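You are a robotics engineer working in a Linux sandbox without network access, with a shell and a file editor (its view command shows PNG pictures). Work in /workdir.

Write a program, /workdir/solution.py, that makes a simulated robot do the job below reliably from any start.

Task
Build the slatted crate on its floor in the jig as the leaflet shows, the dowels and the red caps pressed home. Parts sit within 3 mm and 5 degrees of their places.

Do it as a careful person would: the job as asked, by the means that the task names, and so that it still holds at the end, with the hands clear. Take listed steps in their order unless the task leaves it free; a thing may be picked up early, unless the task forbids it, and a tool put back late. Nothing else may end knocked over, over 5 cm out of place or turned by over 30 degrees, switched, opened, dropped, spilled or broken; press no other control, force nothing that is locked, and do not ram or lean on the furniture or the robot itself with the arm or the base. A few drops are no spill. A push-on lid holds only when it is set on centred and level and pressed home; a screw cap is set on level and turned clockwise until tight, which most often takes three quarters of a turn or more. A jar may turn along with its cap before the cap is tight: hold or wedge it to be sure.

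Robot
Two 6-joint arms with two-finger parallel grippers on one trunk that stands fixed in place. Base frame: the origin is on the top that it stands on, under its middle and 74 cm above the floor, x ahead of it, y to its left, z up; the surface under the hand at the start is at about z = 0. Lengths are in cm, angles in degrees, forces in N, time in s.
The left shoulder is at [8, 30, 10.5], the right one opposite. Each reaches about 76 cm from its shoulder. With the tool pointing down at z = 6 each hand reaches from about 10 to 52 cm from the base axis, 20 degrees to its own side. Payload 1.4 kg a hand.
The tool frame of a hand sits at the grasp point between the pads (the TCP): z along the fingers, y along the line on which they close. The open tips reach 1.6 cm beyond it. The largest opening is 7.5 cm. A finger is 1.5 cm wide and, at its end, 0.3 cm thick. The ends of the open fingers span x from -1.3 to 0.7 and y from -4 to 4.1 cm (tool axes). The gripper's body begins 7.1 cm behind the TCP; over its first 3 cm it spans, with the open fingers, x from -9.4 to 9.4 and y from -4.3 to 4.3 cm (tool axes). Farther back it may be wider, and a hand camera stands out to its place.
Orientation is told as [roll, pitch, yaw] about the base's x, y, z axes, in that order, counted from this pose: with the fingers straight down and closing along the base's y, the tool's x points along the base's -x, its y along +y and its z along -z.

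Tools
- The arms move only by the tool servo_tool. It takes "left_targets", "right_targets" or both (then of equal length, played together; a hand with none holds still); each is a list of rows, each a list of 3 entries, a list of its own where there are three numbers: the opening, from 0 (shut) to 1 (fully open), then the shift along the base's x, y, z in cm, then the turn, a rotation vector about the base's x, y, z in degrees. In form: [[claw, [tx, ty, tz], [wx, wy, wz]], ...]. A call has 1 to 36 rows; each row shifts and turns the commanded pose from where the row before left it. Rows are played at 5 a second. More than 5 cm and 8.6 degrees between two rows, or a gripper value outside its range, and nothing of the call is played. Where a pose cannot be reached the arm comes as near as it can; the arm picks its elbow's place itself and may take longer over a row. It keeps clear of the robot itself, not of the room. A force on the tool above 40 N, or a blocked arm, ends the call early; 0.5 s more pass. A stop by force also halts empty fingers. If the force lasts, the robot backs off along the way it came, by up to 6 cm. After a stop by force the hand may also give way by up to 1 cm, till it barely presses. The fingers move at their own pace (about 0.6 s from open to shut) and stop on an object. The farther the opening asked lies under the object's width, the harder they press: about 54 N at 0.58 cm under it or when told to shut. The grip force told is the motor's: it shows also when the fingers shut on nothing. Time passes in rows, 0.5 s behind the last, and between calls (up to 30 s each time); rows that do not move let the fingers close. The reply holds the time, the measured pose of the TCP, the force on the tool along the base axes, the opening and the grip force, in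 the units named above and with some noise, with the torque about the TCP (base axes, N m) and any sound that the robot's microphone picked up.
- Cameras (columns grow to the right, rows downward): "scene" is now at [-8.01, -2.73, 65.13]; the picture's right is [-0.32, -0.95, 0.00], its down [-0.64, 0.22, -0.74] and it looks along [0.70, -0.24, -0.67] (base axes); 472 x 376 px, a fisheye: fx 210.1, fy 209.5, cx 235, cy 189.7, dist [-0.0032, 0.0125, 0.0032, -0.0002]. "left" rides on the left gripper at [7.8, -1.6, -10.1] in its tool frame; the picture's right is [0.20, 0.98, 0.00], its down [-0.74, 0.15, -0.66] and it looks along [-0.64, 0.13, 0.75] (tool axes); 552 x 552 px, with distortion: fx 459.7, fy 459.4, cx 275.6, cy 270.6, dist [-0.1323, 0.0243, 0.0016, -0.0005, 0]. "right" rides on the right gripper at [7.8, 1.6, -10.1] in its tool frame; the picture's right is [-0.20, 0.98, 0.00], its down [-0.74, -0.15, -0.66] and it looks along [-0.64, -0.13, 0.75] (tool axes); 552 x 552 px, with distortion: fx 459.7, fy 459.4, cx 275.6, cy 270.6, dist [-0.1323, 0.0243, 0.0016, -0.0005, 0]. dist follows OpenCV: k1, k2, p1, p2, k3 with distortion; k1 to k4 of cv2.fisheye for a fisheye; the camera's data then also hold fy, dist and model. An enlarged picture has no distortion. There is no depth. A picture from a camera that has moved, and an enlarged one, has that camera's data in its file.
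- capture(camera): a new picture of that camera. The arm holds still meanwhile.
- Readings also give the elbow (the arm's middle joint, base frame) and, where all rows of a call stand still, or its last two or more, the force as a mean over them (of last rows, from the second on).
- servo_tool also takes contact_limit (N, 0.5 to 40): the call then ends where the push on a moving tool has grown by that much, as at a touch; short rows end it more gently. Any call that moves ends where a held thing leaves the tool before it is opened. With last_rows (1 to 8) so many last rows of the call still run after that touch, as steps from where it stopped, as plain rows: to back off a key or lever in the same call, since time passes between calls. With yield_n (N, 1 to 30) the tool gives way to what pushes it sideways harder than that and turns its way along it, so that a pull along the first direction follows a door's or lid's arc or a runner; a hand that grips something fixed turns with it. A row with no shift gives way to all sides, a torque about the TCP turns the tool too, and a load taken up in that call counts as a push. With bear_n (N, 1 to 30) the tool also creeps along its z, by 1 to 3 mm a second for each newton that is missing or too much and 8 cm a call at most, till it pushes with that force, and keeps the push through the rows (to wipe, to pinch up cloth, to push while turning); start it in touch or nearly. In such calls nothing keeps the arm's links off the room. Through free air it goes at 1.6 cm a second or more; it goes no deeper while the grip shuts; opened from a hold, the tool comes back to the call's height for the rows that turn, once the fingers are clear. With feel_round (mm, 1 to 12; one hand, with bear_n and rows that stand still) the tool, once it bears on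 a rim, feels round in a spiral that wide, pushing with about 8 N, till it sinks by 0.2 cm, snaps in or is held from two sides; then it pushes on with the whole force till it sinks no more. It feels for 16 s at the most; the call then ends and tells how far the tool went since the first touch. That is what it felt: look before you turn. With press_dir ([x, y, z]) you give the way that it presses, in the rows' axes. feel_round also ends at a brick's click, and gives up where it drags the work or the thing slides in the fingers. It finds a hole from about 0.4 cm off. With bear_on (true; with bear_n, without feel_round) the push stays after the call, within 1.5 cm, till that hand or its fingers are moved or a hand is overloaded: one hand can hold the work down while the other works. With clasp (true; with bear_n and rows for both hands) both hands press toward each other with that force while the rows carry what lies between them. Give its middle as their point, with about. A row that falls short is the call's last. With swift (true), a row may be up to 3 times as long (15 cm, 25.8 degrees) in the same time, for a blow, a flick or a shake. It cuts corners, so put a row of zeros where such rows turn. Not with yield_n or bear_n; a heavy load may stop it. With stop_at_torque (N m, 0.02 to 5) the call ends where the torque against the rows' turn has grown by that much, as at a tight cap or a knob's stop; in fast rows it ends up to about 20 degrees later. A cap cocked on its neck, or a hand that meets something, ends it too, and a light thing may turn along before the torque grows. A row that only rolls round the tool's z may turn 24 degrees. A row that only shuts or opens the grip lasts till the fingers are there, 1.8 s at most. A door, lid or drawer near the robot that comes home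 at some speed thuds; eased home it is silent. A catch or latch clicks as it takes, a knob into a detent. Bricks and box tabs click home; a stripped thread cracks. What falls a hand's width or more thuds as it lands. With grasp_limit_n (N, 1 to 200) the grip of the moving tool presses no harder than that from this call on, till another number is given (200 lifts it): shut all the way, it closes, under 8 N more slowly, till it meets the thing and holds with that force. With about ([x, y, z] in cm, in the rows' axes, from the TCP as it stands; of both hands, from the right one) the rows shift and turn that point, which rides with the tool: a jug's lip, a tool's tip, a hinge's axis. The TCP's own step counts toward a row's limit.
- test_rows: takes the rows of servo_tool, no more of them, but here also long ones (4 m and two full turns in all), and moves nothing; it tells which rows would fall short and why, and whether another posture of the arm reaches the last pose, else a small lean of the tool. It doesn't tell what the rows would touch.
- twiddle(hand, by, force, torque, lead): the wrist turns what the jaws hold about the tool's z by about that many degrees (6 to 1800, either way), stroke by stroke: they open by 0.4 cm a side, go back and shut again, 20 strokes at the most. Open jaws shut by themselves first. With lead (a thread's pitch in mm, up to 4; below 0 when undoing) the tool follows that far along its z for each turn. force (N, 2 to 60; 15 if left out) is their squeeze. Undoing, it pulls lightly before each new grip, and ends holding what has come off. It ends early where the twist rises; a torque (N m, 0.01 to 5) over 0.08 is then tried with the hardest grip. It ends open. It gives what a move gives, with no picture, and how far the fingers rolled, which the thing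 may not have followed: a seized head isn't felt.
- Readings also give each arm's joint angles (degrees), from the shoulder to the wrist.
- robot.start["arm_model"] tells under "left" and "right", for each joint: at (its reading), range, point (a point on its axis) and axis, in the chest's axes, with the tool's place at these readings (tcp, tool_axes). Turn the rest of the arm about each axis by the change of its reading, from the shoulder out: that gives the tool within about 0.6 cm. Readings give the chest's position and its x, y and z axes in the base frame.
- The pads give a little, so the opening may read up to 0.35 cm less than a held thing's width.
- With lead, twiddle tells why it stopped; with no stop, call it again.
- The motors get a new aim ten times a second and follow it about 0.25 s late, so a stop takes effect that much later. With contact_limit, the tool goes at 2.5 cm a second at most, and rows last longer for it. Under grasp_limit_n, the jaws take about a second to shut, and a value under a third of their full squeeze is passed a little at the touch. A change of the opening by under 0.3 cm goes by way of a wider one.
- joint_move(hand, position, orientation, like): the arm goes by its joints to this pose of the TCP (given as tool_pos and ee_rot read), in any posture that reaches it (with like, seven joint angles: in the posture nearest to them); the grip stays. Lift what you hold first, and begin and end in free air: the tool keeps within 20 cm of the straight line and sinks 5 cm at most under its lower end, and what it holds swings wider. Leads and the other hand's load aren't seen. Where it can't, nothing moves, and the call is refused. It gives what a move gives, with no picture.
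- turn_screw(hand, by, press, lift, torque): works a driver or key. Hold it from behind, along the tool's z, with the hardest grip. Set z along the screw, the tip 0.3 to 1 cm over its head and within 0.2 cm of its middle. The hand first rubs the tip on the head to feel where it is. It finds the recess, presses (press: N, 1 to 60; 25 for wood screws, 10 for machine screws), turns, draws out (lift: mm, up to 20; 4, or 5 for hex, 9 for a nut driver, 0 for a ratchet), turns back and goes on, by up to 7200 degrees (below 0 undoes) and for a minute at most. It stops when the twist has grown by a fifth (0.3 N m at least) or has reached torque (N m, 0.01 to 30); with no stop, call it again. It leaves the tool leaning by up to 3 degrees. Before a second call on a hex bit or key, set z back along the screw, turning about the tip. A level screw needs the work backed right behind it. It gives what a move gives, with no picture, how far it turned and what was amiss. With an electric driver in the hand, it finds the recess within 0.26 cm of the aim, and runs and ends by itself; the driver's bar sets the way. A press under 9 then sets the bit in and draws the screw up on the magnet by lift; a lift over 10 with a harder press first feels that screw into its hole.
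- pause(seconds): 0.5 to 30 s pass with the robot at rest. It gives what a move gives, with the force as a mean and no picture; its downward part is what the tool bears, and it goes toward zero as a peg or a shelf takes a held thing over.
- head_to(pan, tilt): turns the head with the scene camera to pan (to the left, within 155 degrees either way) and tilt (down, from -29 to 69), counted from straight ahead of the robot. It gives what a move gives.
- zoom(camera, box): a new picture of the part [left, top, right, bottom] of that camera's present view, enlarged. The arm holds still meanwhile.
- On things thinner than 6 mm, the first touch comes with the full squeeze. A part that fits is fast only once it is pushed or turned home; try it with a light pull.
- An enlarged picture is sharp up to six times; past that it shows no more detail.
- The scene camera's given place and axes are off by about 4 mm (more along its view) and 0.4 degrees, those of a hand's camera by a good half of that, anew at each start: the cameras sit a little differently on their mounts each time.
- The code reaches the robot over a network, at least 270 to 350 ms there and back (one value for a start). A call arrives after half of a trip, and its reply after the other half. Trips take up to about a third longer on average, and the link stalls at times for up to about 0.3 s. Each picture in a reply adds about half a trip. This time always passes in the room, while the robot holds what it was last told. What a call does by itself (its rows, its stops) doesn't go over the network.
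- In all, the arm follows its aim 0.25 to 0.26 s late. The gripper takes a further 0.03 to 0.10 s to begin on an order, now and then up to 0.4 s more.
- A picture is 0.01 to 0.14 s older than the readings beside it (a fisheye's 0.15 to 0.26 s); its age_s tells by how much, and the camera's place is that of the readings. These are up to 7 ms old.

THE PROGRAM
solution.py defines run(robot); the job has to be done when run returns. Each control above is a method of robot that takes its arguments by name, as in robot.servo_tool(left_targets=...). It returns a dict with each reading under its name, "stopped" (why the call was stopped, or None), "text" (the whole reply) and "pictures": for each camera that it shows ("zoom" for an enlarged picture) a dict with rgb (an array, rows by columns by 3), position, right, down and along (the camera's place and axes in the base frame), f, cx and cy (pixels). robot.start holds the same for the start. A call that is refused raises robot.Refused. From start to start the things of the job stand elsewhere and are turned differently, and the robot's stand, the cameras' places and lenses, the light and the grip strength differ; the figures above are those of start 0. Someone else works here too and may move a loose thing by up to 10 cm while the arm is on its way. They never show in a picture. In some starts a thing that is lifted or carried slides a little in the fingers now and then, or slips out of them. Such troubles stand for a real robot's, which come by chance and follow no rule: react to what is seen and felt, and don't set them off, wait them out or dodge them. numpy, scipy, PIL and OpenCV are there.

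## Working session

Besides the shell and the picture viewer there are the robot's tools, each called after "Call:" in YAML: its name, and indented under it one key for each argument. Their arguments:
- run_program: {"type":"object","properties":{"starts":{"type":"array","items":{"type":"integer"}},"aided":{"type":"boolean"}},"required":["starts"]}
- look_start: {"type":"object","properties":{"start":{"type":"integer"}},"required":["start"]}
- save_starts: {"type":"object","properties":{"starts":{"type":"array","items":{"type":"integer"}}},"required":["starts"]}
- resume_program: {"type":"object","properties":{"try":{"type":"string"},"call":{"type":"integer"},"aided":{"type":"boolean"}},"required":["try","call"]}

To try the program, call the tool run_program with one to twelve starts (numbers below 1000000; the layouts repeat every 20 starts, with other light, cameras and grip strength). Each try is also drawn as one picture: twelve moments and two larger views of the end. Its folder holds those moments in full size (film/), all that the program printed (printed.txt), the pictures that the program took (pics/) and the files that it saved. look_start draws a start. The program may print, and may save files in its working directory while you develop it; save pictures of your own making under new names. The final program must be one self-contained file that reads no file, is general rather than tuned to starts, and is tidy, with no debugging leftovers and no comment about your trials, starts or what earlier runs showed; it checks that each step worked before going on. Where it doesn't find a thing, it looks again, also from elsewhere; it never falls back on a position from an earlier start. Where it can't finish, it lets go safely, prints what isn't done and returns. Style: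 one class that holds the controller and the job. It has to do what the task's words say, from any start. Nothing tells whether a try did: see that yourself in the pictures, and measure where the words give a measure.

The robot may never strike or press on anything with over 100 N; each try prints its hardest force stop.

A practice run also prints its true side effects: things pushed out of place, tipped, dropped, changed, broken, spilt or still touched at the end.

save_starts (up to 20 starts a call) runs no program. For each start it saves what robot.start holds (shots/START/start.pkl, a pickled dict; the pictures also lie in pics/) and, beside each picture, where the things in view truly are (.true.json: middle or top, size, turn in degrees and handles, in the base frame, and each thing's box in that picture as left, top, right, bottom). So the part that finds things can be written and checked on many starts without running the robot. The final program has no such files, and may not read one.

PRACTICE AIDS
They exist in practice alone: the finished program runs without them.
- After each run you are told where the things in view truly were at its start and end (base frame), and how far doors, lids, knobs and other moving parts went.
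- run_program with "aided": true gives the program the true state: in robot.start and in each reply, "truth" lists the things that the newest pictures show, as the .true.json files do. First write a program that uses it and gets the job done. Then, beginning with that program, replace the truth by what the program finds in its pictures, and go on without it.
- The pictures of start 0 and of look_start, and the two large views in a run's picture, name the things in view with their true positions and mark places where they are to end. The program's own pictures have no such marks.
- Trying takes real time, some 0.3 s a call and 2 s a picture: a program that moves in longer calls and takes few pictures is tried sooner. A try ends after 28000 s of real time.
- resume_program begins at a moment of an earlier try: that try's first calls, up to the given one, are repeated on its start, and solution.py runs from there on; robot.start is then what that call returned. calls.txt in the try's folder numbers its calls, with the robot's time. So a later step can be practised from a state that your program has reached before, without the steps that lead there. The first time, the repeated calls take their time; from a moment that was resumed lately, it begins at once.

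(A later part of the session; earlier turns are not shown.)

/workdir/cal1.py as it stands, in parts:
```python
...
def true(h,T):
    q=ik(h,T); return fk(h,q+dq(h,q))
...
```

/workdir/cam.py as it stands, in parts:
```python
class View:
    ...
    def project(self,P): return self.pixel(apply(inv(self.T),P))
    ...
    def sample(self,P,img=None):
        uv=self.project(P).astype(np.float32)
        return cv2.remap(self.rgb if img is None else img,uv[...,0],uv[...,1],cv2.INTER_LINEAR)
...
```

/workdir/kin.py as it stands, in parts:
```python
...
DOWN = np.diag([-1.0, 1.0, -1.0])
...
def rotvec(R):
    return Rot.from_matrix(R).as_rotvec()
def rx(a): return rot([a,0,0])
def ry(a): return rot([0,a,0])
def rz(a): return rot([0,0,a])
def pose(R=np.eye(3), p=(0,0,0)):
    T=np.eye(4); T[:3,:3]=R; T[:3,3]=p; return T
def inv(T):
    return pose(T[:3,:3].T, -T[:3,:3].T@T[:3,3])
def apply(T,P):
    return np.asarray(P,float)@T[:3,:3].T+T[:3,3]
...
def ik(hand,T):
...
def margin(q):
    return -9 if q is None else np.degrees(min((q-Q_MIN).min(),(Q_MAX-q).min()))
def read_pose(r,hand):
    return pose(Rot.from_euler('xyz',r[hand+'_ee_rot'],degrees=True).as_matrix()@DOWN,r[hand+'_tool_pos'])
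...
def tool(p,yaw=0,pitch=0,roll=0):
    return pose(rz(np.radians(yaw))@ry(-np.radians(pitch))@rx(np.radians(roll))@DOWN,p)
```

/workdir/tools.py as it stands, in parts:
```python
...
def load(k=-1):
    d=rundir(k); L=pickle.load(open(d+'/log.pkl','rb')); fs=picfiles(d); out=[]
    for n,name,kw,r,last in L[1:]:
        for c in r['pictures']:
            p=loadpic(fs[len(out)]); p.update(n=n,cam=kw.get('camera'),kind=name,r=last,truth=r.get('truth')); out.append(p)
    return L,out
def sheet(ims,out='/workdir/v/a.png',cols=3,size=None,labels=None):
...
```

```bash
cd /workdir && cat kin.py cam.py tools.py lib.py
```

```text
import numpy as np, cv2, pickle, time
from scipy.spatial.transform import Rotation as Rot

DOWN = np.diag([-1.0, 1.0, -1.0])
SIDE = {"left": 1.0, "right": -1.0}
UPPER, FORE, FORE_BEND, LINK4, TOOL_LEN, TOOL_OFF = 26.4, 25.224, np.radians(13.76), 7.35, 16.675, 4.4
Q_MIN = np.radians([-148, -88, 2, -88, 2, -118.0])
Q_MAX = np.radians([173, 118, 175, 88, 178, 118.0])

def rot(v):
    return cv2.Rodrigues(np.asarray(v, float))[0]
def rotvec(R):
    return Rot.from_matrix(R).as_rotvec()
def rx(a): return rot([a,0,0])
def ry(a): return rot([0,a,0])
def rz(a): return rot([0,0,a])
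def pose(R=np.eye(3), p=(0,0,0)):
    T=np.eye(4); T[:3,:3]=R; T[:3,3]=p; return T
def inv(T):
    return pose(T[:3,:3].T, -T[:3,:3].T@T[:3,3])
def apply(T,P):
    return np.asarray(P,float)@T[:3,:3].T+T[:3,3]
def unit(v):
    v=np.asarray(v,float); return v/np.linalg.norm(v,axis=-1,keepdims=True)

def chain(hand,q):
    s=SIDE[hand]
    R=rz(-s*q[0]); p=np.array([6.0,30*s,10.5]); P=[p]; A=[np.array([0,0,-s])]
    p=p+R@[2,0,0]; P.append(p); A.append(R[:,1]); R=R@ry(q[1])
    p=p+R@[0,0,UPPER]; P.append(p); A.append(R[:,1]); R=R@ry(q[2])
    p=p+R@[-FORE*np.sin(FORE_BEND),0,FORE*np.cos(FORE_BEND)]; P.append(p); A.append(R[:,1]); R=R@ry(q[3])
    p=p+R@[0,0,LINK4]; P.append(p); A.append(-s*R[:,0]); R=R@rx(-s*(q[4]-np.pi/2))
    P.append(p); A.append(-s*R[:,2]); R=R@rz(-s*q[5])
    return pose(R,p+R@[TOOL_OFF,0,TOOL_LEN]),np.array(P),np.array(A)
def fk(hand,q): return chain(hand,q)[0]
def ik(hand,T):
    s=SIDE[hand]; R=T[:3,:3]
    w=T[:3,3]-R@[TOOL_OFF,0,TOOL_LEN]-[6,30*s,10.5]
    a=np.arctan2(w[1],w[0]); L=rz(-a)@R
    pitch=np.arctan2(L[0,2],L[2,2])%(2*np.pi)
    M=ry(-pitch)@L
    r=np.hypot(w[0],w[1])-2-LINK4*np.sin(pitch); h=w[2]-LINK4*np.cos(pitch)
    c=(r*r+h*h-UPPER**2-FORE**2)/(2*UPPER*FORE)
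    if abs(c)>=1: return None
    e=np.arccos(c); q2=np.arctan2(r,h)-np.arctan2(FORE*np.sin(e),UPPER+FORE*np.cos(e)); q3=e+FORE_BEND
    return np.array([-s*a,q2,q3,pitch-q2-q3,np.pi/2-s*np.arctan2(-M[1,2],M[2,2]),-s*np.arctan2(-M[0,1],M[0,0])])
def margin(q):
    return -9 if q is None else np.degrees(min((q-Q_MIN).min(),(Q_MAX-q).min()))
def read_pose(r,hand):
    return pose(Rot.from_euler('xyz',r[hand+'_ee_rot'],degrees=True).as_matrix()@DOWN,r[hand+'_tool_pos'])
def read_q(r,hand):
    return np.radians(np.delete(r[hand+'_joint angles'],2))
def tool(p,yaw=0,pitch=0,roll=0):
    return pose(rz(np.radians(yaw))@ry(-np.radians(pitch))@rx(np.radians(roll))@DOWN,p)

class View:
    def __init__(self,pic,T=None):
        self.rgb=np.asarray(pic['rgb']); self.f=np.array([pic['f'],pic.get('fy',pic['f'])],float); self.c=np.array([pic['cx'],pic['cy']],float)
        self.model=pic.get('model'); self.dist=np.asarray(pic.get('dist',np.zeros(5)),float)
        self.told=pose(Rot.from_matrix(np.array([pic['right'],pic['down'],pic['along']]).T).as_matrix(),pic['position'])
        self.T=self.told if T is None else T
    def pixel(self,V):
        V=np.asarray(V,float); z=np.maximum(V[...,2:],1e-3); u=V[...,:2]/z; k=self.dist
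        if self.model=='fisheye':
            r=np.maximum(np.linalg.norm(V[...,:2],axis=-1,keepdims=True),1e-9); t=np.arctan2(r,V[...,2:])
            u=V[...,:2]/r*t*(1+k[0]*t**2+k[1]*t**4+k[2]*t**6+k[3]*t**8)
        elif self.model:
            x,y=u[...,0],u[...,1]; s=x*x+y*y; g=1+k[0]*s+k[1]*s*s+k[4]*s**3
            u=np.stack([x*g+2*k[2]*x*y+k[3]*(s+2*x*x),y*g+k[2]*(s+2*y*y)+2*k[3]*x*y],-1)
        return u*self.f+self.c
    def project(self,P): return self.pixel(apply(inv(self.T),P))
    def bearing(self,uv):
        uv=np.asarray(uv,float); u=(uv-self.c)/self.f; K=np.eye(3)
        if self.model=='fisheye': u=cv2.fisheye.undistortPoints(u.reshape(-1,1,2),K,self.dist).reshape(uv.shape)
        elif self.model: u=cv2.undistortPoints(u.reshape(-1,1,2),K,self.dist).reshape(uv.shape)
        return unit(np.concatenate([u,np.ones_like(u[...,:1])],-1))
    def ray(self,uv): return self.bearing(uv)@self.T[:3,:3].T
    def on_level(self,uv,z):
        d=self.ray(uv); o=self.T[:3,3]; return o+d*((z-o[2])/d[...,2:])
    def sample(self,P,img=None):
        uv=self.project(P).astype(np.float32)
        return cv2.remap(self.rgb if img is None else img,uv[...,0],uv[...,1],cv2.INTER_LINEAR)
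    def top_view(self,x0,x1,y0,y1,z,res):
        X,Y=np.meshgrid(np.arange(x1,x0,-res),np.arange(y1,y0,-res),indexing='ij')
        return self.sample(np.stack([X,Y,np.full_like(X,z)],-1))
import glob, pickle, json, sys, os
import numpy as np
from PIL import Image, ImageDraw
np.set_printoptions(precision=2,suppress=True,linewidth=180)
def rundir(k=-1):
    if isinstance(k,str): return glob.glob("/workdir/runs/*"+k)[0]
    ds=sorted(glob.glob('/workdir/runs/*'),key=lambda s:(int(os.path.basename(s).split('_')[0])))
    return ds[k] if k<0 else [d for d in ds if int(os.path.basename(d).split('_')[0])==k][0]
def picfiles(d):
    fs=sorted(glob.glob(d+'/pics/*.png'),key=lambda s:int(os.path.basename(s).split('_')[0]))
    return [f for f in fs if not os.path.basename(f).startswith('000_')]
def loadpic(f):
    p=json.load(open(f[:-4]+'.json')); p={k:(np.array(v,float) if isinstance(v,list) else v) for k,v in p.items()}
    p['rgb']=np.array(Image.open(f).convert('RGB')); return p
def load(k=-1):
    d=rundir(k); L=pickle.load(open(d+'/log.pkl','rb')); fs=picfiles(d); out=[]
    for n,name,kw,r,last in L[1:]:
        for c in r['pictures']:
            p=loadpic(fs[len(out)]); p.update(n=n,cam=kw.get('camera'),kind=name,r=last,truth=r.get('truth')); out.append(p)
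    return L,out
def sheet(ims,out='/workdir/v/a.png',cols=3,size=None,labels=None):
    ims=[Image.fromarray(np.ascontiguousarray(i)) if isinstance(i,np.ndarray) else Image.open(i) for i in ims]
    if size: ims=[i.resize((size,int(size*i.height/i.width)),Image.LANCZOS) for i in ims]
    w=max(i.width for i in ims);h=max(i.height for i in ims); cols=min(cols,len(ims))
    W=Image.new('RGB',(w*cols,h*((len(ims)+cols-1)//cols)))
    for j,i in enumerate(ims):
        W.paste(i,((j%cols)*w,(j//cols)*h)); ImageDraw.Draw(W).text(((j%cols)*w+3,(j//cols)*h+3),str(labels[j] if labels else j),fill=(255,0,255))
    W.save(out)
from tools import *
exec(open('/workdir/kin.py').read()); exec(open('/workdir/cam.py').read())
from scipy.optimize import least_squares
from scipy import ndimage as ndi
```

```bash
cd /workdir && cat dev.py cal1.py a2.py e.py; ls runs/010_start102 runs/010_start102/pics | head -30
```

```text
class Dev:
    def __init__(self,robot):
        self.robot=robot; self.r=robot.start; self.log=[]; self.n=0
        self.cmd={h:read_pose(self.r,h) for h in SIDE}
        self.claw={h:(1.0 if self.r[h+'_gripper_force']<3 else 0.0) for h in SIDE}
        self.out=open('log.txt','w')
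        self.log.append((0,'start',{},self.strip(self.r),self.strip(self.r)))
    def strip(self,r):
        r=dict(r); r['pictures']={c:{k:v for k,v in p.items() if k!='rgb'} for c,p in r.get('pictures',{}).items()}; return r
    def say(self,*a):
        with np.printoptions(precision=2,suppress=True,linewidth=200):
            print(self.n,*a,file=self.out); self.out.flush()
    def call(self,name,**kw):
        r=getattr(self.robot,name)(**kw); self.n+=1
        if 'left_tool_pos' in r: self.r=r
        self.log.append((self.n,name,kw,self.strip(r),self.strip(self.r)))
        extra=[l for l in r['text'].split('\n') if not l.startswith(('left_','right_','time_s','chest','head pan','left joints allow','right joints allow','taken')) and 'times; it has' not in l]
        if extra: self.say('   !',extra)
        return r
    def save(self): pickle.dump(self.log,open('log.pkl','wb'))
    def at(self,h): return read_pose(self.r,h)
    def play(self,h,path,**kw):
        rows=[];T=self.cmd[h]
        for U in path:
            rows.append([float(self.claw[h]),(U[:3,3]-T[:3,3]).tolist(),np.degrees(rotvec(U[:3,:3]@T[:3,:3].T)).tolist()]); T=U
        for i in range(0,len(rows),36):
            r=self.call('servo_tool',**{h+'_targets':rows[i:i+36]},**kw)
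            if r['stopped'] or 'bear_n' in kw:
                self.cmd[h]=self.at(h); return r
        self.cmd[h]=T
        return r
    def line(self,h,U,step=3.0,turn=6.0,hold=0,**kw):
        T=self.cmd[h]; d=U[:3,3]-T[:3,3]; w=rotvec(U[:3,:3]@T[:3,:3].T)
        n=int(max(1,np.ceil(np.linalg.norm(d)/step),np.ceil(np.degrees(np.linalg.norm(w))/turn)))
        return self.play(h,[pose(rot(w*k/n)@T[:3,:3],T[:3,3]+d*k/n) for k in range(1,n+1)]+[U]*hold,**kw)
    def shift(self,h,d,w=(0,0,0),**kw):
        T=self.cmd[h]; return self.line(h,pose(rot(np.radians(w))@T[:3,:3],T[:3,3]+d),**kw)
    def swing(self,h,U):
        a,b=ik(h,self.cmd[h]),ik(h,U); assert margin(b)>0,(np.degrees(b) if b is not None else None)
        n=1
        while True:
            P=[fk(h,a+(b-a)*k/n) for k in range(n+1)]
            if all(np.linalg.norm(x[:3,3]-y[:3,3])<4 and np.linalg.norm(rotvec(x[:3,:3]@y[:3,:3].T))<0.13 for x,y in zip(P,P[1:])): break
            n+=1
        return self.play(h,P[1:])
    def err(self,h,U):
        T=self.at(h); return U[:3,3]-T[:3,3],np.degrees(rotvec(U[:3,:3]@T[:3,:3].T))
    def grip(self,h,c,n=1,**kw):
        self.claw[h]=c; return self.play(h,[self.cmd[h]]*n,**kw)
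    def head(self,P):
        P=np.asarray(P,float); d=P-[-13.5,0,65]
        self.call('head_to',pan=float(np.degrees(np.arctan2(d[1],d[0]))),tilt=float(min(68.5,np.degrees(np.arctan2(-d[2],np.hypot(d[0],d[1]))))))
        self.scene=self.call('capture',camera='scene')['pictures']['scene']
    def szoom(self,P,half):
        c=self.scene; v=np.array([c['right'],c['down'],c['along']])@(np.asarray(P,float)-c['position'])
        th=np.arctan2(np.hypot(v[0],v[1]),v[2]); u=c['f']*th*v[:2]/max(np.hypot(v[0],v[1]),1e-9)+[c['cx'],c['cy']]
        return self.call('zoom',camera='scene',box=[int(u[0]-half),int(u[1]-half),int(u[0]+half),int(u[1]+half)])
CAL={'left':np.array([-0.00428, -0.01692, 0.01277, -0.01859, -0.00147, 0.04101, 0.10156, 0.16489, -0.03099, -0.00155, 0.0, -0.00163, 0.0, 0.00154, 0.00046, 0.00427, -0.00665, 0.00185, -0.00186, 0.0004, -0.00031, -0.00054, -0.00162, -0.00114, -0.0, -0.00271, 0.00202, 0.00141, 0.00161, 0.00633]),'right':np.array([0.00615, 0.0201, -0.02777, 0.00573, 0.01687, -0.05016, -0.21907, 0.23384, -0.45826, -0.00713, -0.00258, -0.0008, -0.0, -0.00034, 0.0022, 0.00101, 0.00272, -0.00195, -0.00223, -0.00132, 9e-05, -0.0002, -0.003, -0.00096, -0.0, 0.00318, -0.00436, 0.0022, -0.00099, -0.00578])}
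def torques(h,q):
    T,P,A=chain(h,q)
    M=[((P[1]+P[2])/2,1.2,1),((P[2]+P[3])/2,0.9,2),((P[3]+P[4])/2,0.45,3),(P[4],0.35,4),(apply(T,[-4,0,-9]),0.7,5)]
    return np.array([sum(np.cross(c-P[j],[0,0,-0.0981*m])@A[j] for c,m,k in M if k>=j) for j in range(6)])

def dq(h,q):
    x=CAL[h]; t=torques(h,q); return x[:6]+x[12:18]*t+x[24:30]*np.tanh(t/0.05)
def told(h,T):
    q=ik(h,T); return fk(h,q-dq(h,q))
def true(h,T):
    q=ik(h,T); return fk(h,q+dq(h,q))
BAND=np.radians([.1,.25,.25,.35,.6,.65])
def settle(d,h,U,n=4):
    g=ik(h,U)
    for i in range(n):
        e=g-ik(h,d.at(h))
        if np.linalg.norm(d.err(h,U)[0])<0.05 and np.abs(e).max()<0.003: break
        d.play(h,[fk(h,g+BAND*np.clip(e/np.radians(0.12),-1,1)*(abs(e)>np.radians(0.05)))])
        d.say('  settle',*d.err(h,U))
def st(d,h,tag):
    T=true(h,d.at(h)); d.say(tag,T[:3,3],'cmd-read',d.err(h,d.cmd[h])[0],d.r[h+'_wrist_force'],d.r[h+'_finger_gap'],d.r[h+'_gripper_force'])
def tr(d,r,name):
    d.say('   truth',[(t['centre'],t['yaw'],t['tilt'],t['foot_top_z']) for t in r.get('truth') or [] if name in t['name']])
def run(robot):
    d=Dev(robot)
    try: job(d)
    finally: d.save()
from lib import *
def ring_score(img,r,blur):
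    g=cv2.GaussianBlur(np.log(img.astype(np.float32).mean(2)+8),(0,0),blur)
    gx,gy=cv2.Sobel(g,-1,1,0)/8,cv2.Sobel(g,-1,0,1)/8
    m=np.hypot(gx,gy)+0.012/blur
    n=int(r+3); Y,X=np.mgrid[-n:n+1,-n:n+1].astype(np.float32); d=np.hypot(X,Y)+1e-6
    w=np.exp(-0.5*((d-r)/0.7)**2); w/=w.sum()
    return cv2.filter2D(gx/m,-1,w*X/d)+cv2.filter2D(gy/m,-1,w*Y/d)
def refine(v,P,r):
    g=v.rgb.astype(np.float32).mean(2)
    a=np.linspace(0,2*np.pi,48,endpoint=False); d=np.c_[np.cos(a),np.sin(a),0*a]; P=np.array(P,float)
    for span in (0.2,0.12):
        s=r+np.arange(-span-0.08,span+0.08,0.01)
        pr=v.sample(P+d[:,None]*s[None,:,None],g)
        gr=ndi.gaussian_filter1d(pr,3,axis=1,order=1)[:,8:-8]; e=s[8:-8][gr.argmax(1)]
        A=np.c_[d[:,:2],np.ones(48),np.cos(2*a),np.sin(2*a)]; w=np.ones(48)
        for it in range(5):
            x=np.linalg.lstsq(A*w[:,None],e*w,rcond=None)[0]; res=e-A@x; w=1/np.sqrt(1+(res/0.015)**2)
        P[:2]+=x[:2]; r=x[2]
    return P,r,np.median(abs(res))
def holes(v,z,res=0.06,R=32):
    o=v.T[:3,3]; x0,x1,y0,y1=o[0]-R,o[0]+R,o[1]-R,o[1]+R
    if o[2]>55:
        c=v.on_level(np.array([[0,0],[472,0],[0,472],[472,472.]]),z); x0,y0=c.min(0)[:2]; x1,y1=c.max(0)[:2]
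    X,Y=np.meshgrid(np.arange(x0,x1,res),np.arange(y0,y1,res),indexing='ij'); G=np.stack([X,Y,np.full_like(X,z)],-1)
    V=apply(inv(v.T),G); img=v.sample(G); img[np.hypot(V[...,0],V[...,1])>1.05*V[...,2]]=0
    S=ring_score(img,0.56/res,1.0); pk=(S==cv2.dilate(S,np.ones((15,15))))&(S>0.62)
    out=[]
    for i,j in zip(*np.nonzero(pk)):
        P,r,e=refine(v,G[i,j],0.56)
        if e<0.012 and 0.45<r<0.72: out.append((v.project(P),P,r,e,S[i,j]))
    return out
if __name__=='__main__':
  D={}
  for s in ['006_start1','006_start21','006_start41']:
    L,P=load(s); D[s]=[]
    for p in P[:-4]:
        if p['kind']=='capture' and p['cam']=='scene': continue
        v=View(p); H=holes(v,1.9); q=dict(p); q['rgb']=np.zeros((1,1,3)); D[s].append((q,H))
    print([len(h) for _,h in D[s]])
  pickle.dump(D,open('cal.pkl','wb'))
  ims=[]
  for p,ax in [(P[-4],0),(P[-1],0),(P[-3],1),(P[-2],1)]:
    v=View(p); T=read_pose(p['r'],'right'); Z,X=np.mgrid[-22:4:0.05,-13:13:0.05]; G=np.zeros(X.shape+(3,)); G[...,ax]=X; G[...,2]=Z
    im=np.clip(v.sample(apply(T,G))*1.6,0,255).astype(np.uint8); im[::20,::20]=[255,0,0]; im[40::100,::4]=[0,255,0]; im[::4,60::100]=[0,255,0]; ims.append(im)
  sheet(ims[1:],cols=3)
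def run(robot):
    d=Dev(robot)
    try: job(d)
    finally: d.save()
def survey(d):
    for pan,tiles in [(-55,[(-75,40),(-45,40),(-80,64),(-40,64)]),(0,[(-15,40),(15,40),(0,64)]),(55,[(45,40),(75,40),(40,64),(80,64)])]:
        d.call('head_to',pan=pan,tilt=52); d.scene=d.call('capture',camera='scene')['pictures']['scene']
        for a,e in tiles:
            d.szoom(d.scene['position']+rz(np.radians(a))@ry(np.radians(e))@[1,0,0],55)
def job(d):
    park={h:tool([6+22*np.cos(1.1),SIDE[h]*(30+22*np.sin(1.1)),29],SIDE[h]*63,32) for h in SIDE}
    survey(d)
    for h in SIDE:
        a=np.arctan2(d.cmd[h][1,3]-30*SIDE[h],d.cmd[h][0,3]-6)
        d.shift(h,[0,0,11],rz(a)@[0,-30,0]); d.swing(h,park[h])
    survey(d)
    p=robot.start['head pan, tilt']
    if abs(p[0]-1.5)<0.3:
        h='left'
        d.swing(h,tool([30,8,24],-42,25)); d.swing(h,tool([32,12,11],-30,5)); q0=ik(h,d.cmd[h])
        for j,a in enumerate([0.15,0.2,0.25,0.3,0.4,0.4]):
            for k in [1,2,3,4,3,2,1,0,-1,-2,-3,-4,-3,-2,-1,0]:
                q=q0.copy(); q[j]+=np.radians(a*k); d.line(h,fk(h,q)); d.call('capture',camera=h)
runs/010_start102:
calls.txt
film
film.png
log.pkl
log.txt
pics
printed.txt
solution.py

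runs/010_start102/pics:
000_left.json
000_left.png
000_right.json
000_right.png
000_scene.json
000_scene.png
002_scene.json
002_scene.png
003_zoom.json
003_zoom.png
004_zoom.json
004_zoom.png
005_zoom.json
005_zoom.png
006_zoom.json
006_zoom.png
008_scene.json
008_scene.png
009_zoom.json
```

View /workdir/start0/pics/000_scene.png

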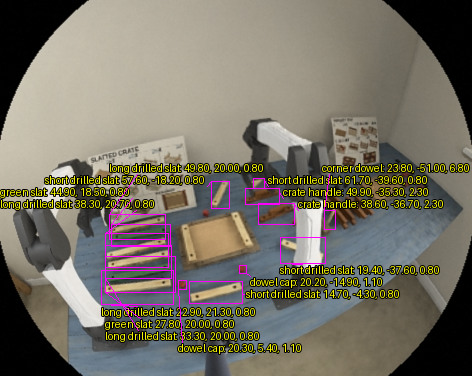

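```bash
cd /workdir && cat > b1.py <<'EOF'
from lib import *
def mosaic(P,z=1.6,res=0.15):
    X,Y=np.meshgrid(np.arange(72,-8,-res),np.arange(100,-100,-res),indexing='ij'); G=np.stack([X,Y,np.full_like(X,z)],-1)
    out=np.zeros(X.shape+(3,),np.uint8); best=np.zeros(X.shape)
    for p in P:
        v=View(p); uv=v.project(G); m=np.minimum(uv,471-uv).min(-1); m[apply(inv(v.T),G)[...,2]<1]=-1
        k=m>best; out[k]=v.sample(G)[k]; best[k]=m[k]
    return out
if __name__=='__main__':
    L,P=load('010_start'+sys.argv[1]); Z=[p for p in P if p['kind']=='zoom']
    print([ (round(p['f']),round(p['cx']),round(p['cy'])) for p in Z[:11]])
    sheet([mosaic(Z[:11]),mosaic(Z[11:])],cols=1)
EOF
python b1.py 102; python -c "
import json;print(json.dumps(json.load(open('shots/2/pics/'+[f for f in __import__('os').listdir('shots/2/pics') if 'scene.true' in f][0])))[:1200])"
```

```text
[(759, 0, 397), (790, 364, 423), (762, 66, 14), (788, 346, 34), (779, 52, 411), (778, 424, 410), (812, 236, 43), (791, 112, 423), (752, 479, 400), (790, 134, 34), (762, 410, 18)]
{"time_s": 0.0, "things": [{"name": "long drilled slat", "centre": [10.3, -2.5, 0.8], "size": [24.0, 2.4, 1.6], "yaw": 98.0, "tilt": 0, "foot_top_z": [0.0, 1.6], "box": [173, 280, 252, 322]}, {"name": "long drilled slat", "centre": [39.3, 11.9, 0.8], "size": [24.0, 2.4, 1.6], "yaw": -85.0, "tilt": 0, "foot_top_z": [0.0, 1.6], "box": [127, 223, 190, 254]}, {"name": "short drilled slat", "centre": [16.0, -33.5, 0.8], "size": [16.0, 2.4, 1.6], "yaw": -96.0, "tilt": 0, "foot_top_z": [0.0, 1.6], "box": [274, 253, 294, 267]}, {"name": "short drilled slat", "centre": [33.8, -46.9, 0.8], "size": [16.0, 2.4, 1.6], "yaw": -89.0, "tilt": 0, "foot_top_z": [0.0, 1.6], "box": [286, 211, 297, 220]}, {"name": "green slat", "centre": [17.1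, -1.0, 0.8], "size": [24.0, 2.4, 1.6], "yaw": -92.0, "tilt": 0, "foot_top_z": [0.0, 1.6], "box": [166, 268, 242, 299]}, {"name": "green slat", "centre": [44.6, 11.2, 0.8], "size": [24.0, 2.4, 1.6], "yaw": -90.0, "tilt": 0, "foot_top_z": [0.0, 1.6], "box": [129, 214, 189, 239]}, {"name": "short drilled slat", "centre": [19.6, -48.7, 0.8], "size": [16.0, 2.4, 1.6], "yaw": 8.0, "tilt": 0, "foot_top_z": [0.0, 1.6], "box": [319, 224, 343, 255]}, {"name": "long drilled
```

View /workdir/v/a.png

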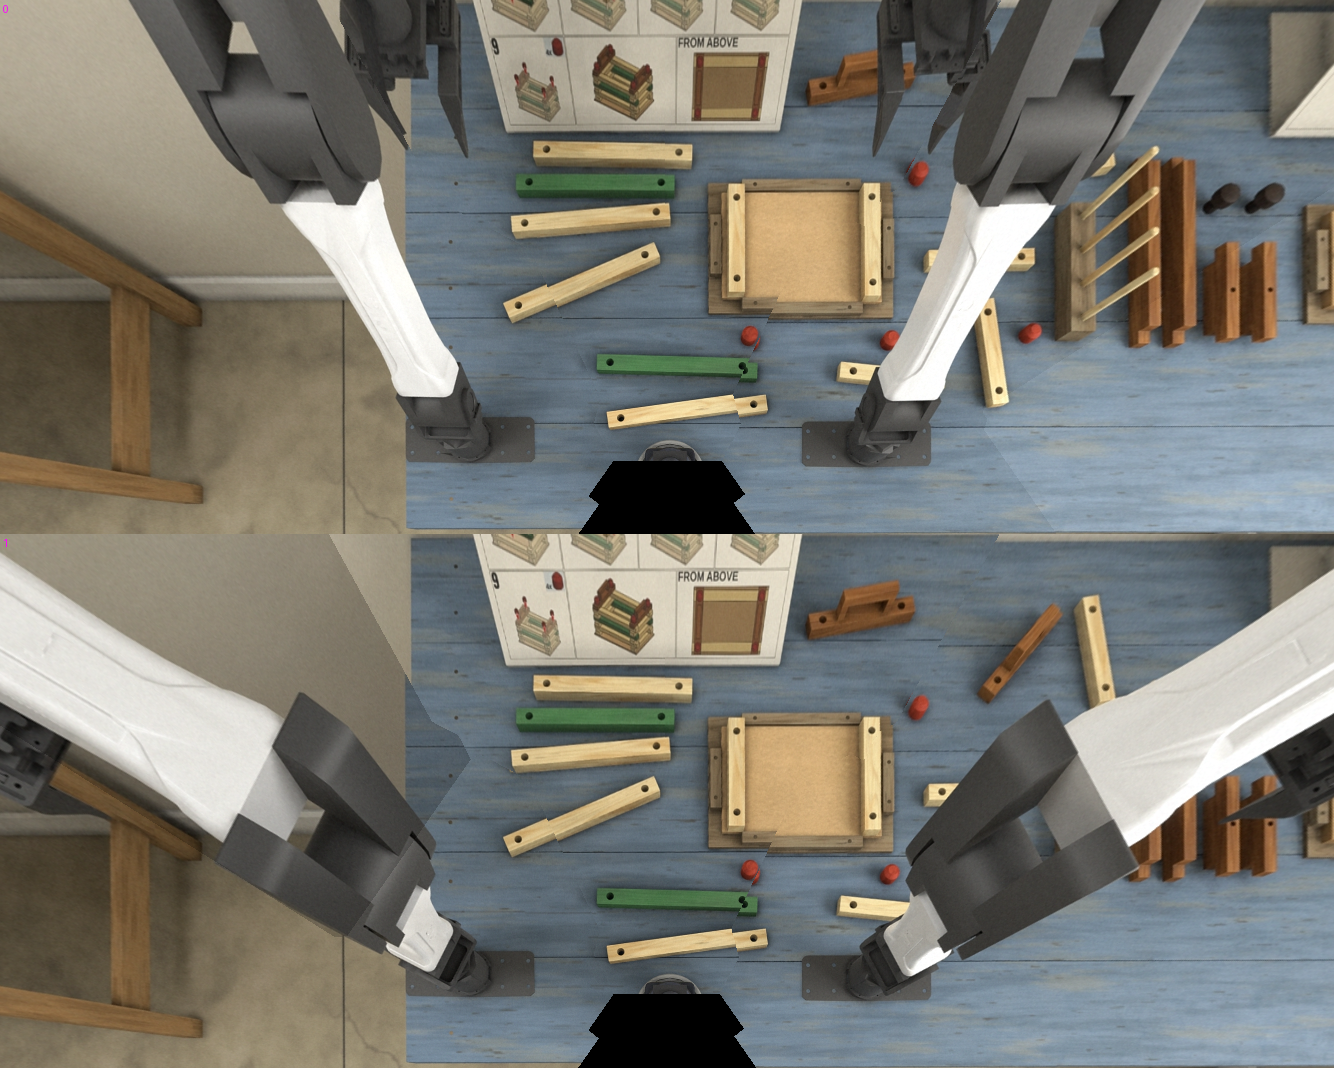

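```bash
cd /workdir
cat > b2.py <<'EOF'
from lib import *
for s in range(20):
    th={}
    for f in glob.glob(f'shots/{s}/pics/*true.json'):
        for t in json.load(open(f))['things']: th[(t['name'],tuple(t['centre']))]=t
    o=[]
    for t in th.values():
        c=np.array(t['centre'][:2]); d=min([c-[6,30],c-[6,-30]],key=np.linalg.norm); r=np.linalg.norm(d)
        a=(t['yaw']-np.degrees(np.arctan2(d[1],d[0]))+90)%180-90
        if r>52 or r<17: o.append(f"{t['name'].split()[0 if 'slat' in t['name'] else 1]}:{r:.0f}/{a:.0f}")
    fl=[t['centre'][:2] for t in th.values() if 'floor' in t['name']]; dw=[t['centre'][1] for t in th.values() if 'corner' in t['name']]
    print(s,len(th),fl,dw[:1],' '.join(o))
print({t['name']:t['size'] for s in range(20) for f in glob.glob(f'shots/{s}/pics/*true.json') for t in json.load(open(f))['things']})
EOF
python b2.py; cat > b3.py <<'EOF'
from b1 import *
ims=[]
for s in [1,104,105,107,109,113,114,115,116,117,119]:
    L,P=load('010_start%d'%s); Z=[p for p in P if p['kind']=='zoom']; ims.append(mosaic(Z[11:],res=0.3))
sheet(ims[:10],cols=2)
EOF
python b3.py
```

```text
0 16 [] [-51.0] short:15/73 short:57/-46 short:53/-48
1 16 [] [-31.0] short:57/-58 handle:53/15
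2 16 [] [-61.0] short:11/-77 handle:54/-81 handle:54/-15 cap:16/59
3 16 [] [-41.0] short:15/-38 green:12/-51
4 16 [] [-16.0] 
5 16 [] [-61.0] short:14/48 handle:11/43
6 16 [] [-21.0] short:64/86
7 16 [] [-21.0] short:58/-7
8 16 [] [-11.0] short:54/-83 long:53/54 handle:53/-80
9 16 [] [-11.0] short:60/77 short:54/-2 short:16/-51 long:54/54
10 16 [] [-61.0] short:60/21 handle:53/-0
11 16 [] [-41.0] short:15/-5 handle:53/-21 handle:61/-14 cap:16/79
12 16 [] [-51.0] cap:12/88
13 16 [] [-11.0] short:55/-20 long:54/56
14 16 [] [-21.0] short:12/70 handle:64/-16
15 16 [] [-61.0] long:17/78 short:14/72 short:55/77 handle:61/31
16 16 [] [-1.0] long:52/42 green:55/44 short:16/-49 handle:60/-78 cap:12/-50
17 16 [] [-11.0] short:60/-34 long:57/49 handle:16/37 handle:52/49
18 16 [] [-41.0] long:17/69 short:55/62 short:17/58 handle:17/-47 handle:57/-6
19 16 [] [-11.0] short:60/33
{'long drilled slat': [24.0, 2.4, 1.6], 'short drilled slat': [16.0, 2.4, 1.6], 'green slat': [24.0, 2.4, 1.6], 'crate handle': [16.0, 2.4, 4.6], 'corner dowel': [1.0, 1.0, 12.4], 'dowel cap': [2.4, 2.4, 2.1]}
```

View /workdir/v/a.png

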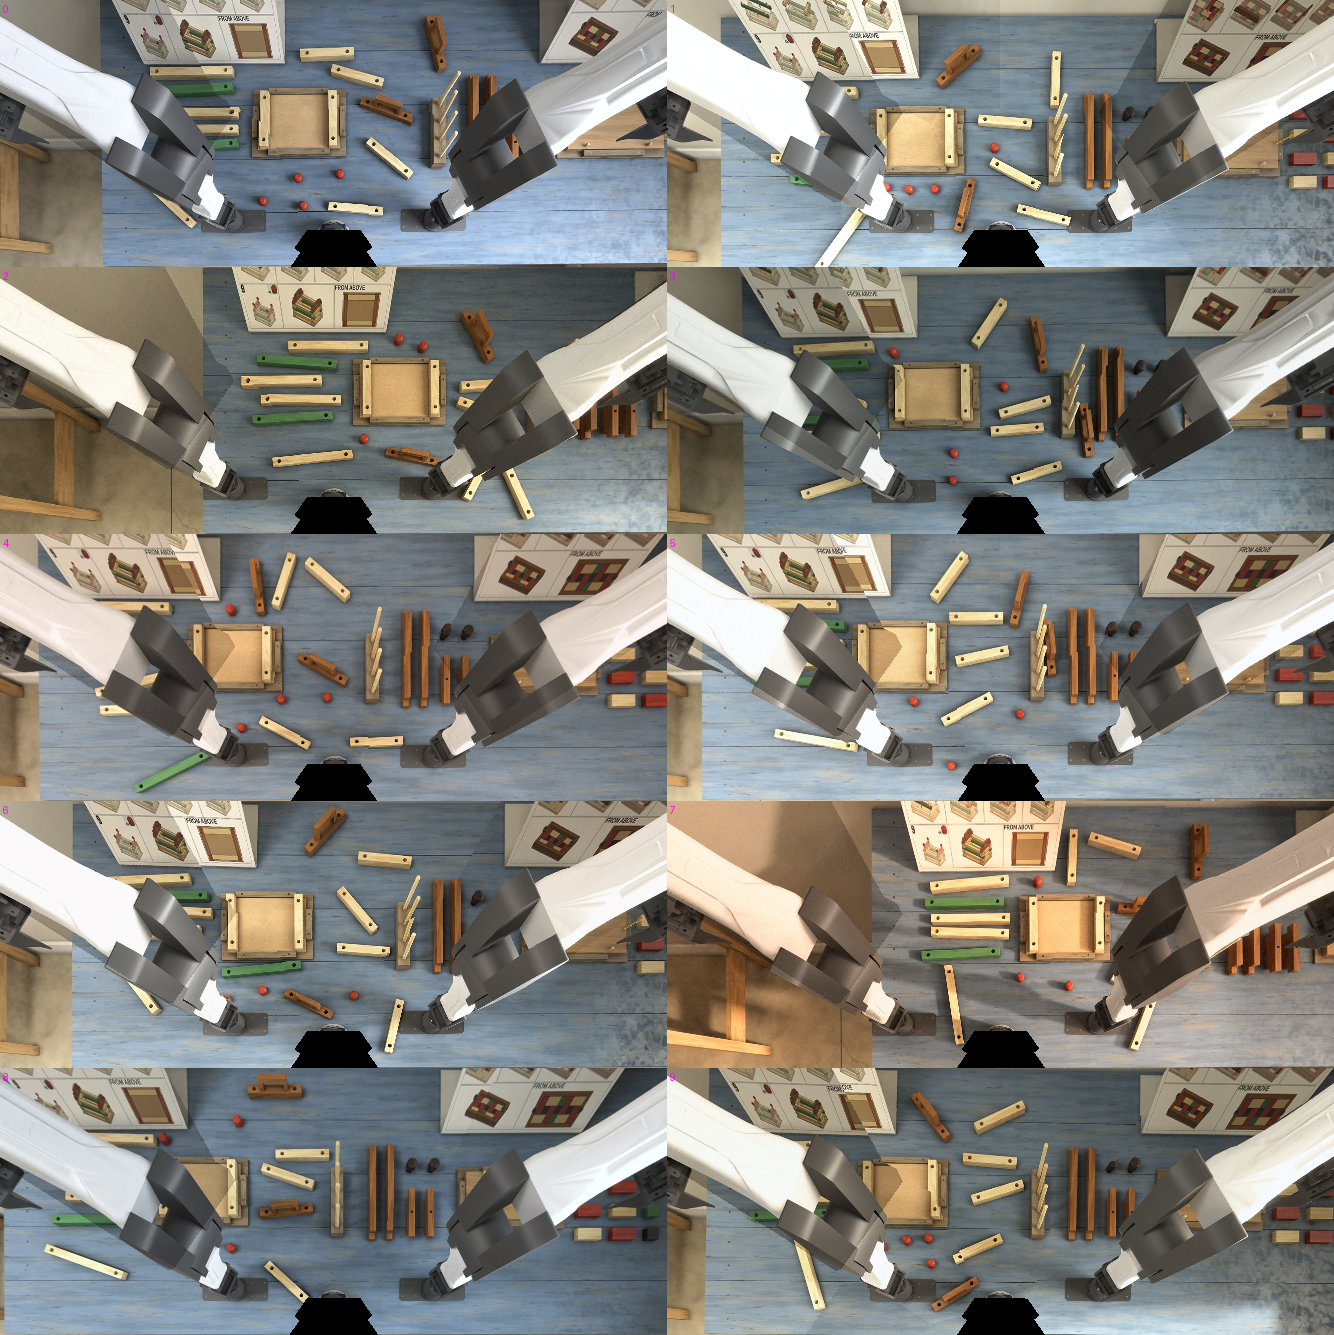

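```bash
cd /workdir && cat > b4.py <<'EOF'
from lib import *
for roll in (0,10,15,20):
  o=[]
  for b in (0,20,30,45,60,70,80,90):
    best=(0,)
    for p in range(-30,45,5):
      for flip in (0,180):
       for sr in (1,-1):
        R=rz(np.radians(b+flip))@rx(np.radians(sr*roll))@ry(-np.radians(p))@DOWN
        for r in np.arange(70,max(40,best[0]),-0.5):
            q=ik('left',pose(R,[6+r,30,1.9]))
            if margin(q)>2 and q[2]>np.radians(24): best=(r,p,flip); break
    o.append(f'{b}:{best[0]}/{best[1]}')
  print(roll,o)
for yaw,p in ((0,0),(0,-15),(0,-25),(90,0),(60,-15)):
    print(yaw,p,[ (r,round(margin(ik('left',tool([6+r,30,2],yaw,p))))) for r in (8,10,12,14,16)])
EOF
python b4.py; cat > b5.py <<'EOF'
from lib import *
L,P=load('008_start1'); print(len(P))
Q=[p for p in P if p['kind']!='capture' or p['cam']!='scene']
k=np.linspace(0,len(Q)-1,12).astype(int)
sheet([Q[i]['rgb'] for i in k],cols=4,size=380,labels=[Q[i]['n'] for i in k])
EOF
python b5.py
```

```text
0 ['0:63.5/40', '20:63.0/40', '30:62.0/40', '45:60.0/40', '60:58.5/-30', '70:55.5/-30', '80:52.5/-30', '90:50.5/-5']
10 ['0:63.5/40', '20:64.5/40', '30:64.0/40', '45:63.0/40', '60:61.5/-30', '70:59.0/-30', '80:56.5/40', '90:55.0/0']
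15 ['0:63.5/40', '20:65.0/40', '30:65.0/40', '45:64.0/40', '60:63.5/-30', '70:61.0/-30', '80:58.5/30', '90:57.5/10']
20 ['0:63.5/40', '20:65.5/40', '30:66.0/40', '45:65.5/40', '60:65.0/-30', '70:62.5/-30', '80:60.5/-10', '90:59.5/0']
0 0 [(8, 24), (10, 26), (12, 30), (14, 33), (16, 36)]
0 -15 [(8, 26), (10, 27), (12, 27), (14, 27), (16, 27)]
0 -25 [(8, 23), (10, 23), (12, 22), (14, 22), (16, 20)]
90 0 [(8, 20), (10, 22), (12, 24), (14, 27), (16, 30)]
60 -15 [(8, 25), (10, 27), (12, 29), (14, 30), (16, 30)]
34
```

View /workdir/v/a.png

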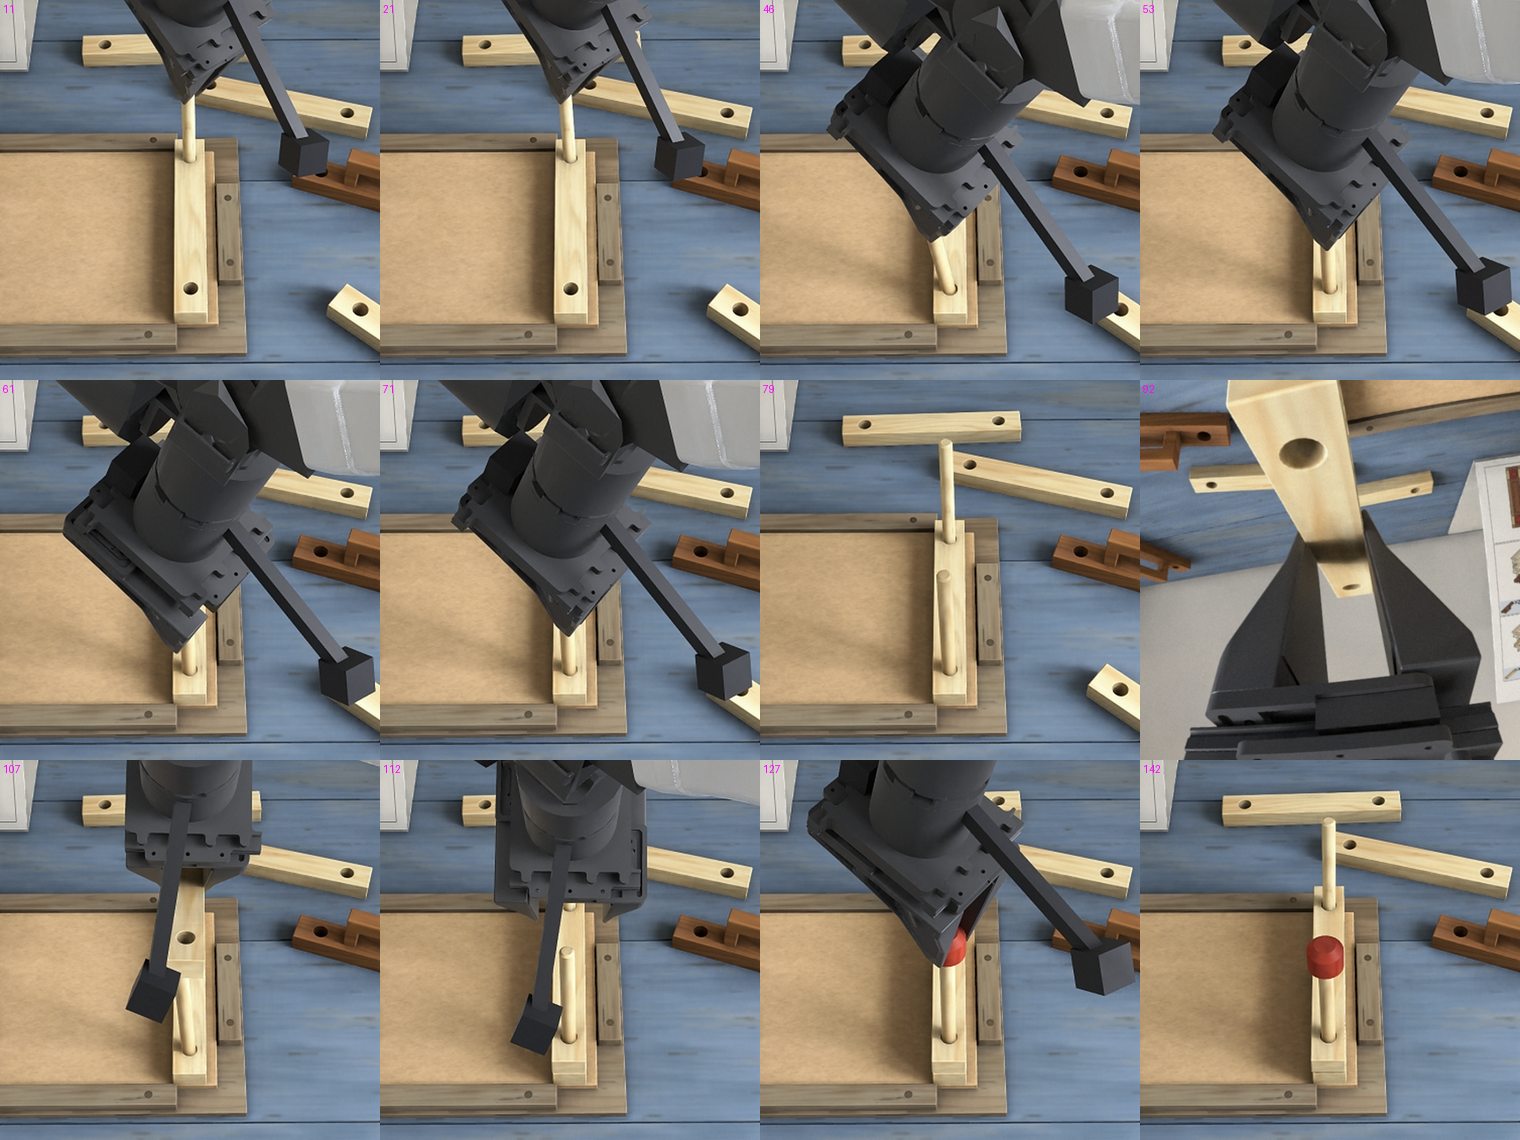

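```bash
mkdir -p /workdir/src && cd /workdir && cat > b6.py <<'EOF'
from lib import *
M={'left':[],'right':[]}; ims=[]
for s in range(20):
    r=pickle.load(open(f'shots/{s}/start.pkl','rb'))
    for h in M:
        v=View(r['pictures'][h]); T=read_pose(r,h); m=inv(T)@v.told; M[h].append(np.r_[m[:3,3],np.degrees(rotvec(m[:3,:3])),v.f,v.c,r[h+'_finger_gap']])
        if s in (0,3,7) :
            im=cv2.resize(v.rgb,None,fx=2,fy=2); im=np.clip(im*1.5,0,255).astype(np.uint8)
            for sg in (1,-1):
                for a,b in [((.65,3.75,1.65),(.65,3.75,-6)),((.65,3.75,1.65),(-.65,3.75,1.65)),((-.65,3.75,1.65),(-5,3.75,-3.2)),((.65,4.05,1.65),(.65,4.35,-.5)),((.65,4.35,-.5),(.65,5.75,-5.5))]:
                    P=np.linspace(a,b,10)*[1,sg,1]; uv=(v.project(apply(T,P))+.5)*2-.5
                    cv2.polylines(im,[np.round(uv).astype(np.int32)],False,(255,0,0),1)
            ims.append(im[400:])
    if s<3: print(r['pictures']['scene']['position'],r['head pan, tilt'],r['chest position'],r['left_tool_pos'],r['right_tool_pos'],r['left_ee_rot'])
for h in M: print(h,np.mean(M[h],0),np.std(M[h],0))
print({k:v for k,v in r['pictures']['left'].items() if k!='rgb'})
sheet(ims[:4],cols=2,size=760)
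EOF
python b6.py
```

```text
[-8.01 -2.73 65.13] [-18.8, 42.2] [0.01, -0.02, 10.5] [39.96, 29.63, 12.99] [39.98, -29.73, 13.07] [-0.5, -0.4, 0.6]
[-8.16  0.21 64.11] [1.5, 49.3] [-0.0, 0.01, 10.49] [39.92, 29.61, 13.37] [30.83, -29.68, 13.02] [-0.5, -0.4, 0.4]
[-8.1  -2.63 64.91] [-18.4, 43.6] [-0.01, -0.0, 10.5] [39.94, 29.65, 13.04] [39.95, -29.73, 13.07] [-0.6, -0.4, 0.6]
left [  7.83  -1.63 -10.03 -34.35 -27.98  74.7  459.7  459.4  275.6  270.6    7.5 ] [0.04 0.03 0.04 0.08 0.08 0.04 0.   0.   0.   0.   0.01]
right [  7.82   1.61 -10.01 -29.5  -36.25  96.82 459.7  459.4  275.6  270.6    7.5 ] [0.03 0.05 0.02 0.09 0.08 0.05 0.   0.   0.   0.   0.01]
{'position': array([32.14, 28.06, 21.55]), 'right': array([-0.21,  0.98, -0.01]), 'down': array([0.73, 0.16, 0.66]), 'along': array([ 0.65,  0.13, -0.75]), 'f': 459.7, 'cx': 275.6, 'cy': 270.6, 'fy': 459.4, 'dist': array([-0.13,  0.02,  0.  , -0.  ,  0.  ]), 'model': 'radial', 'age_s': 0.022}
```

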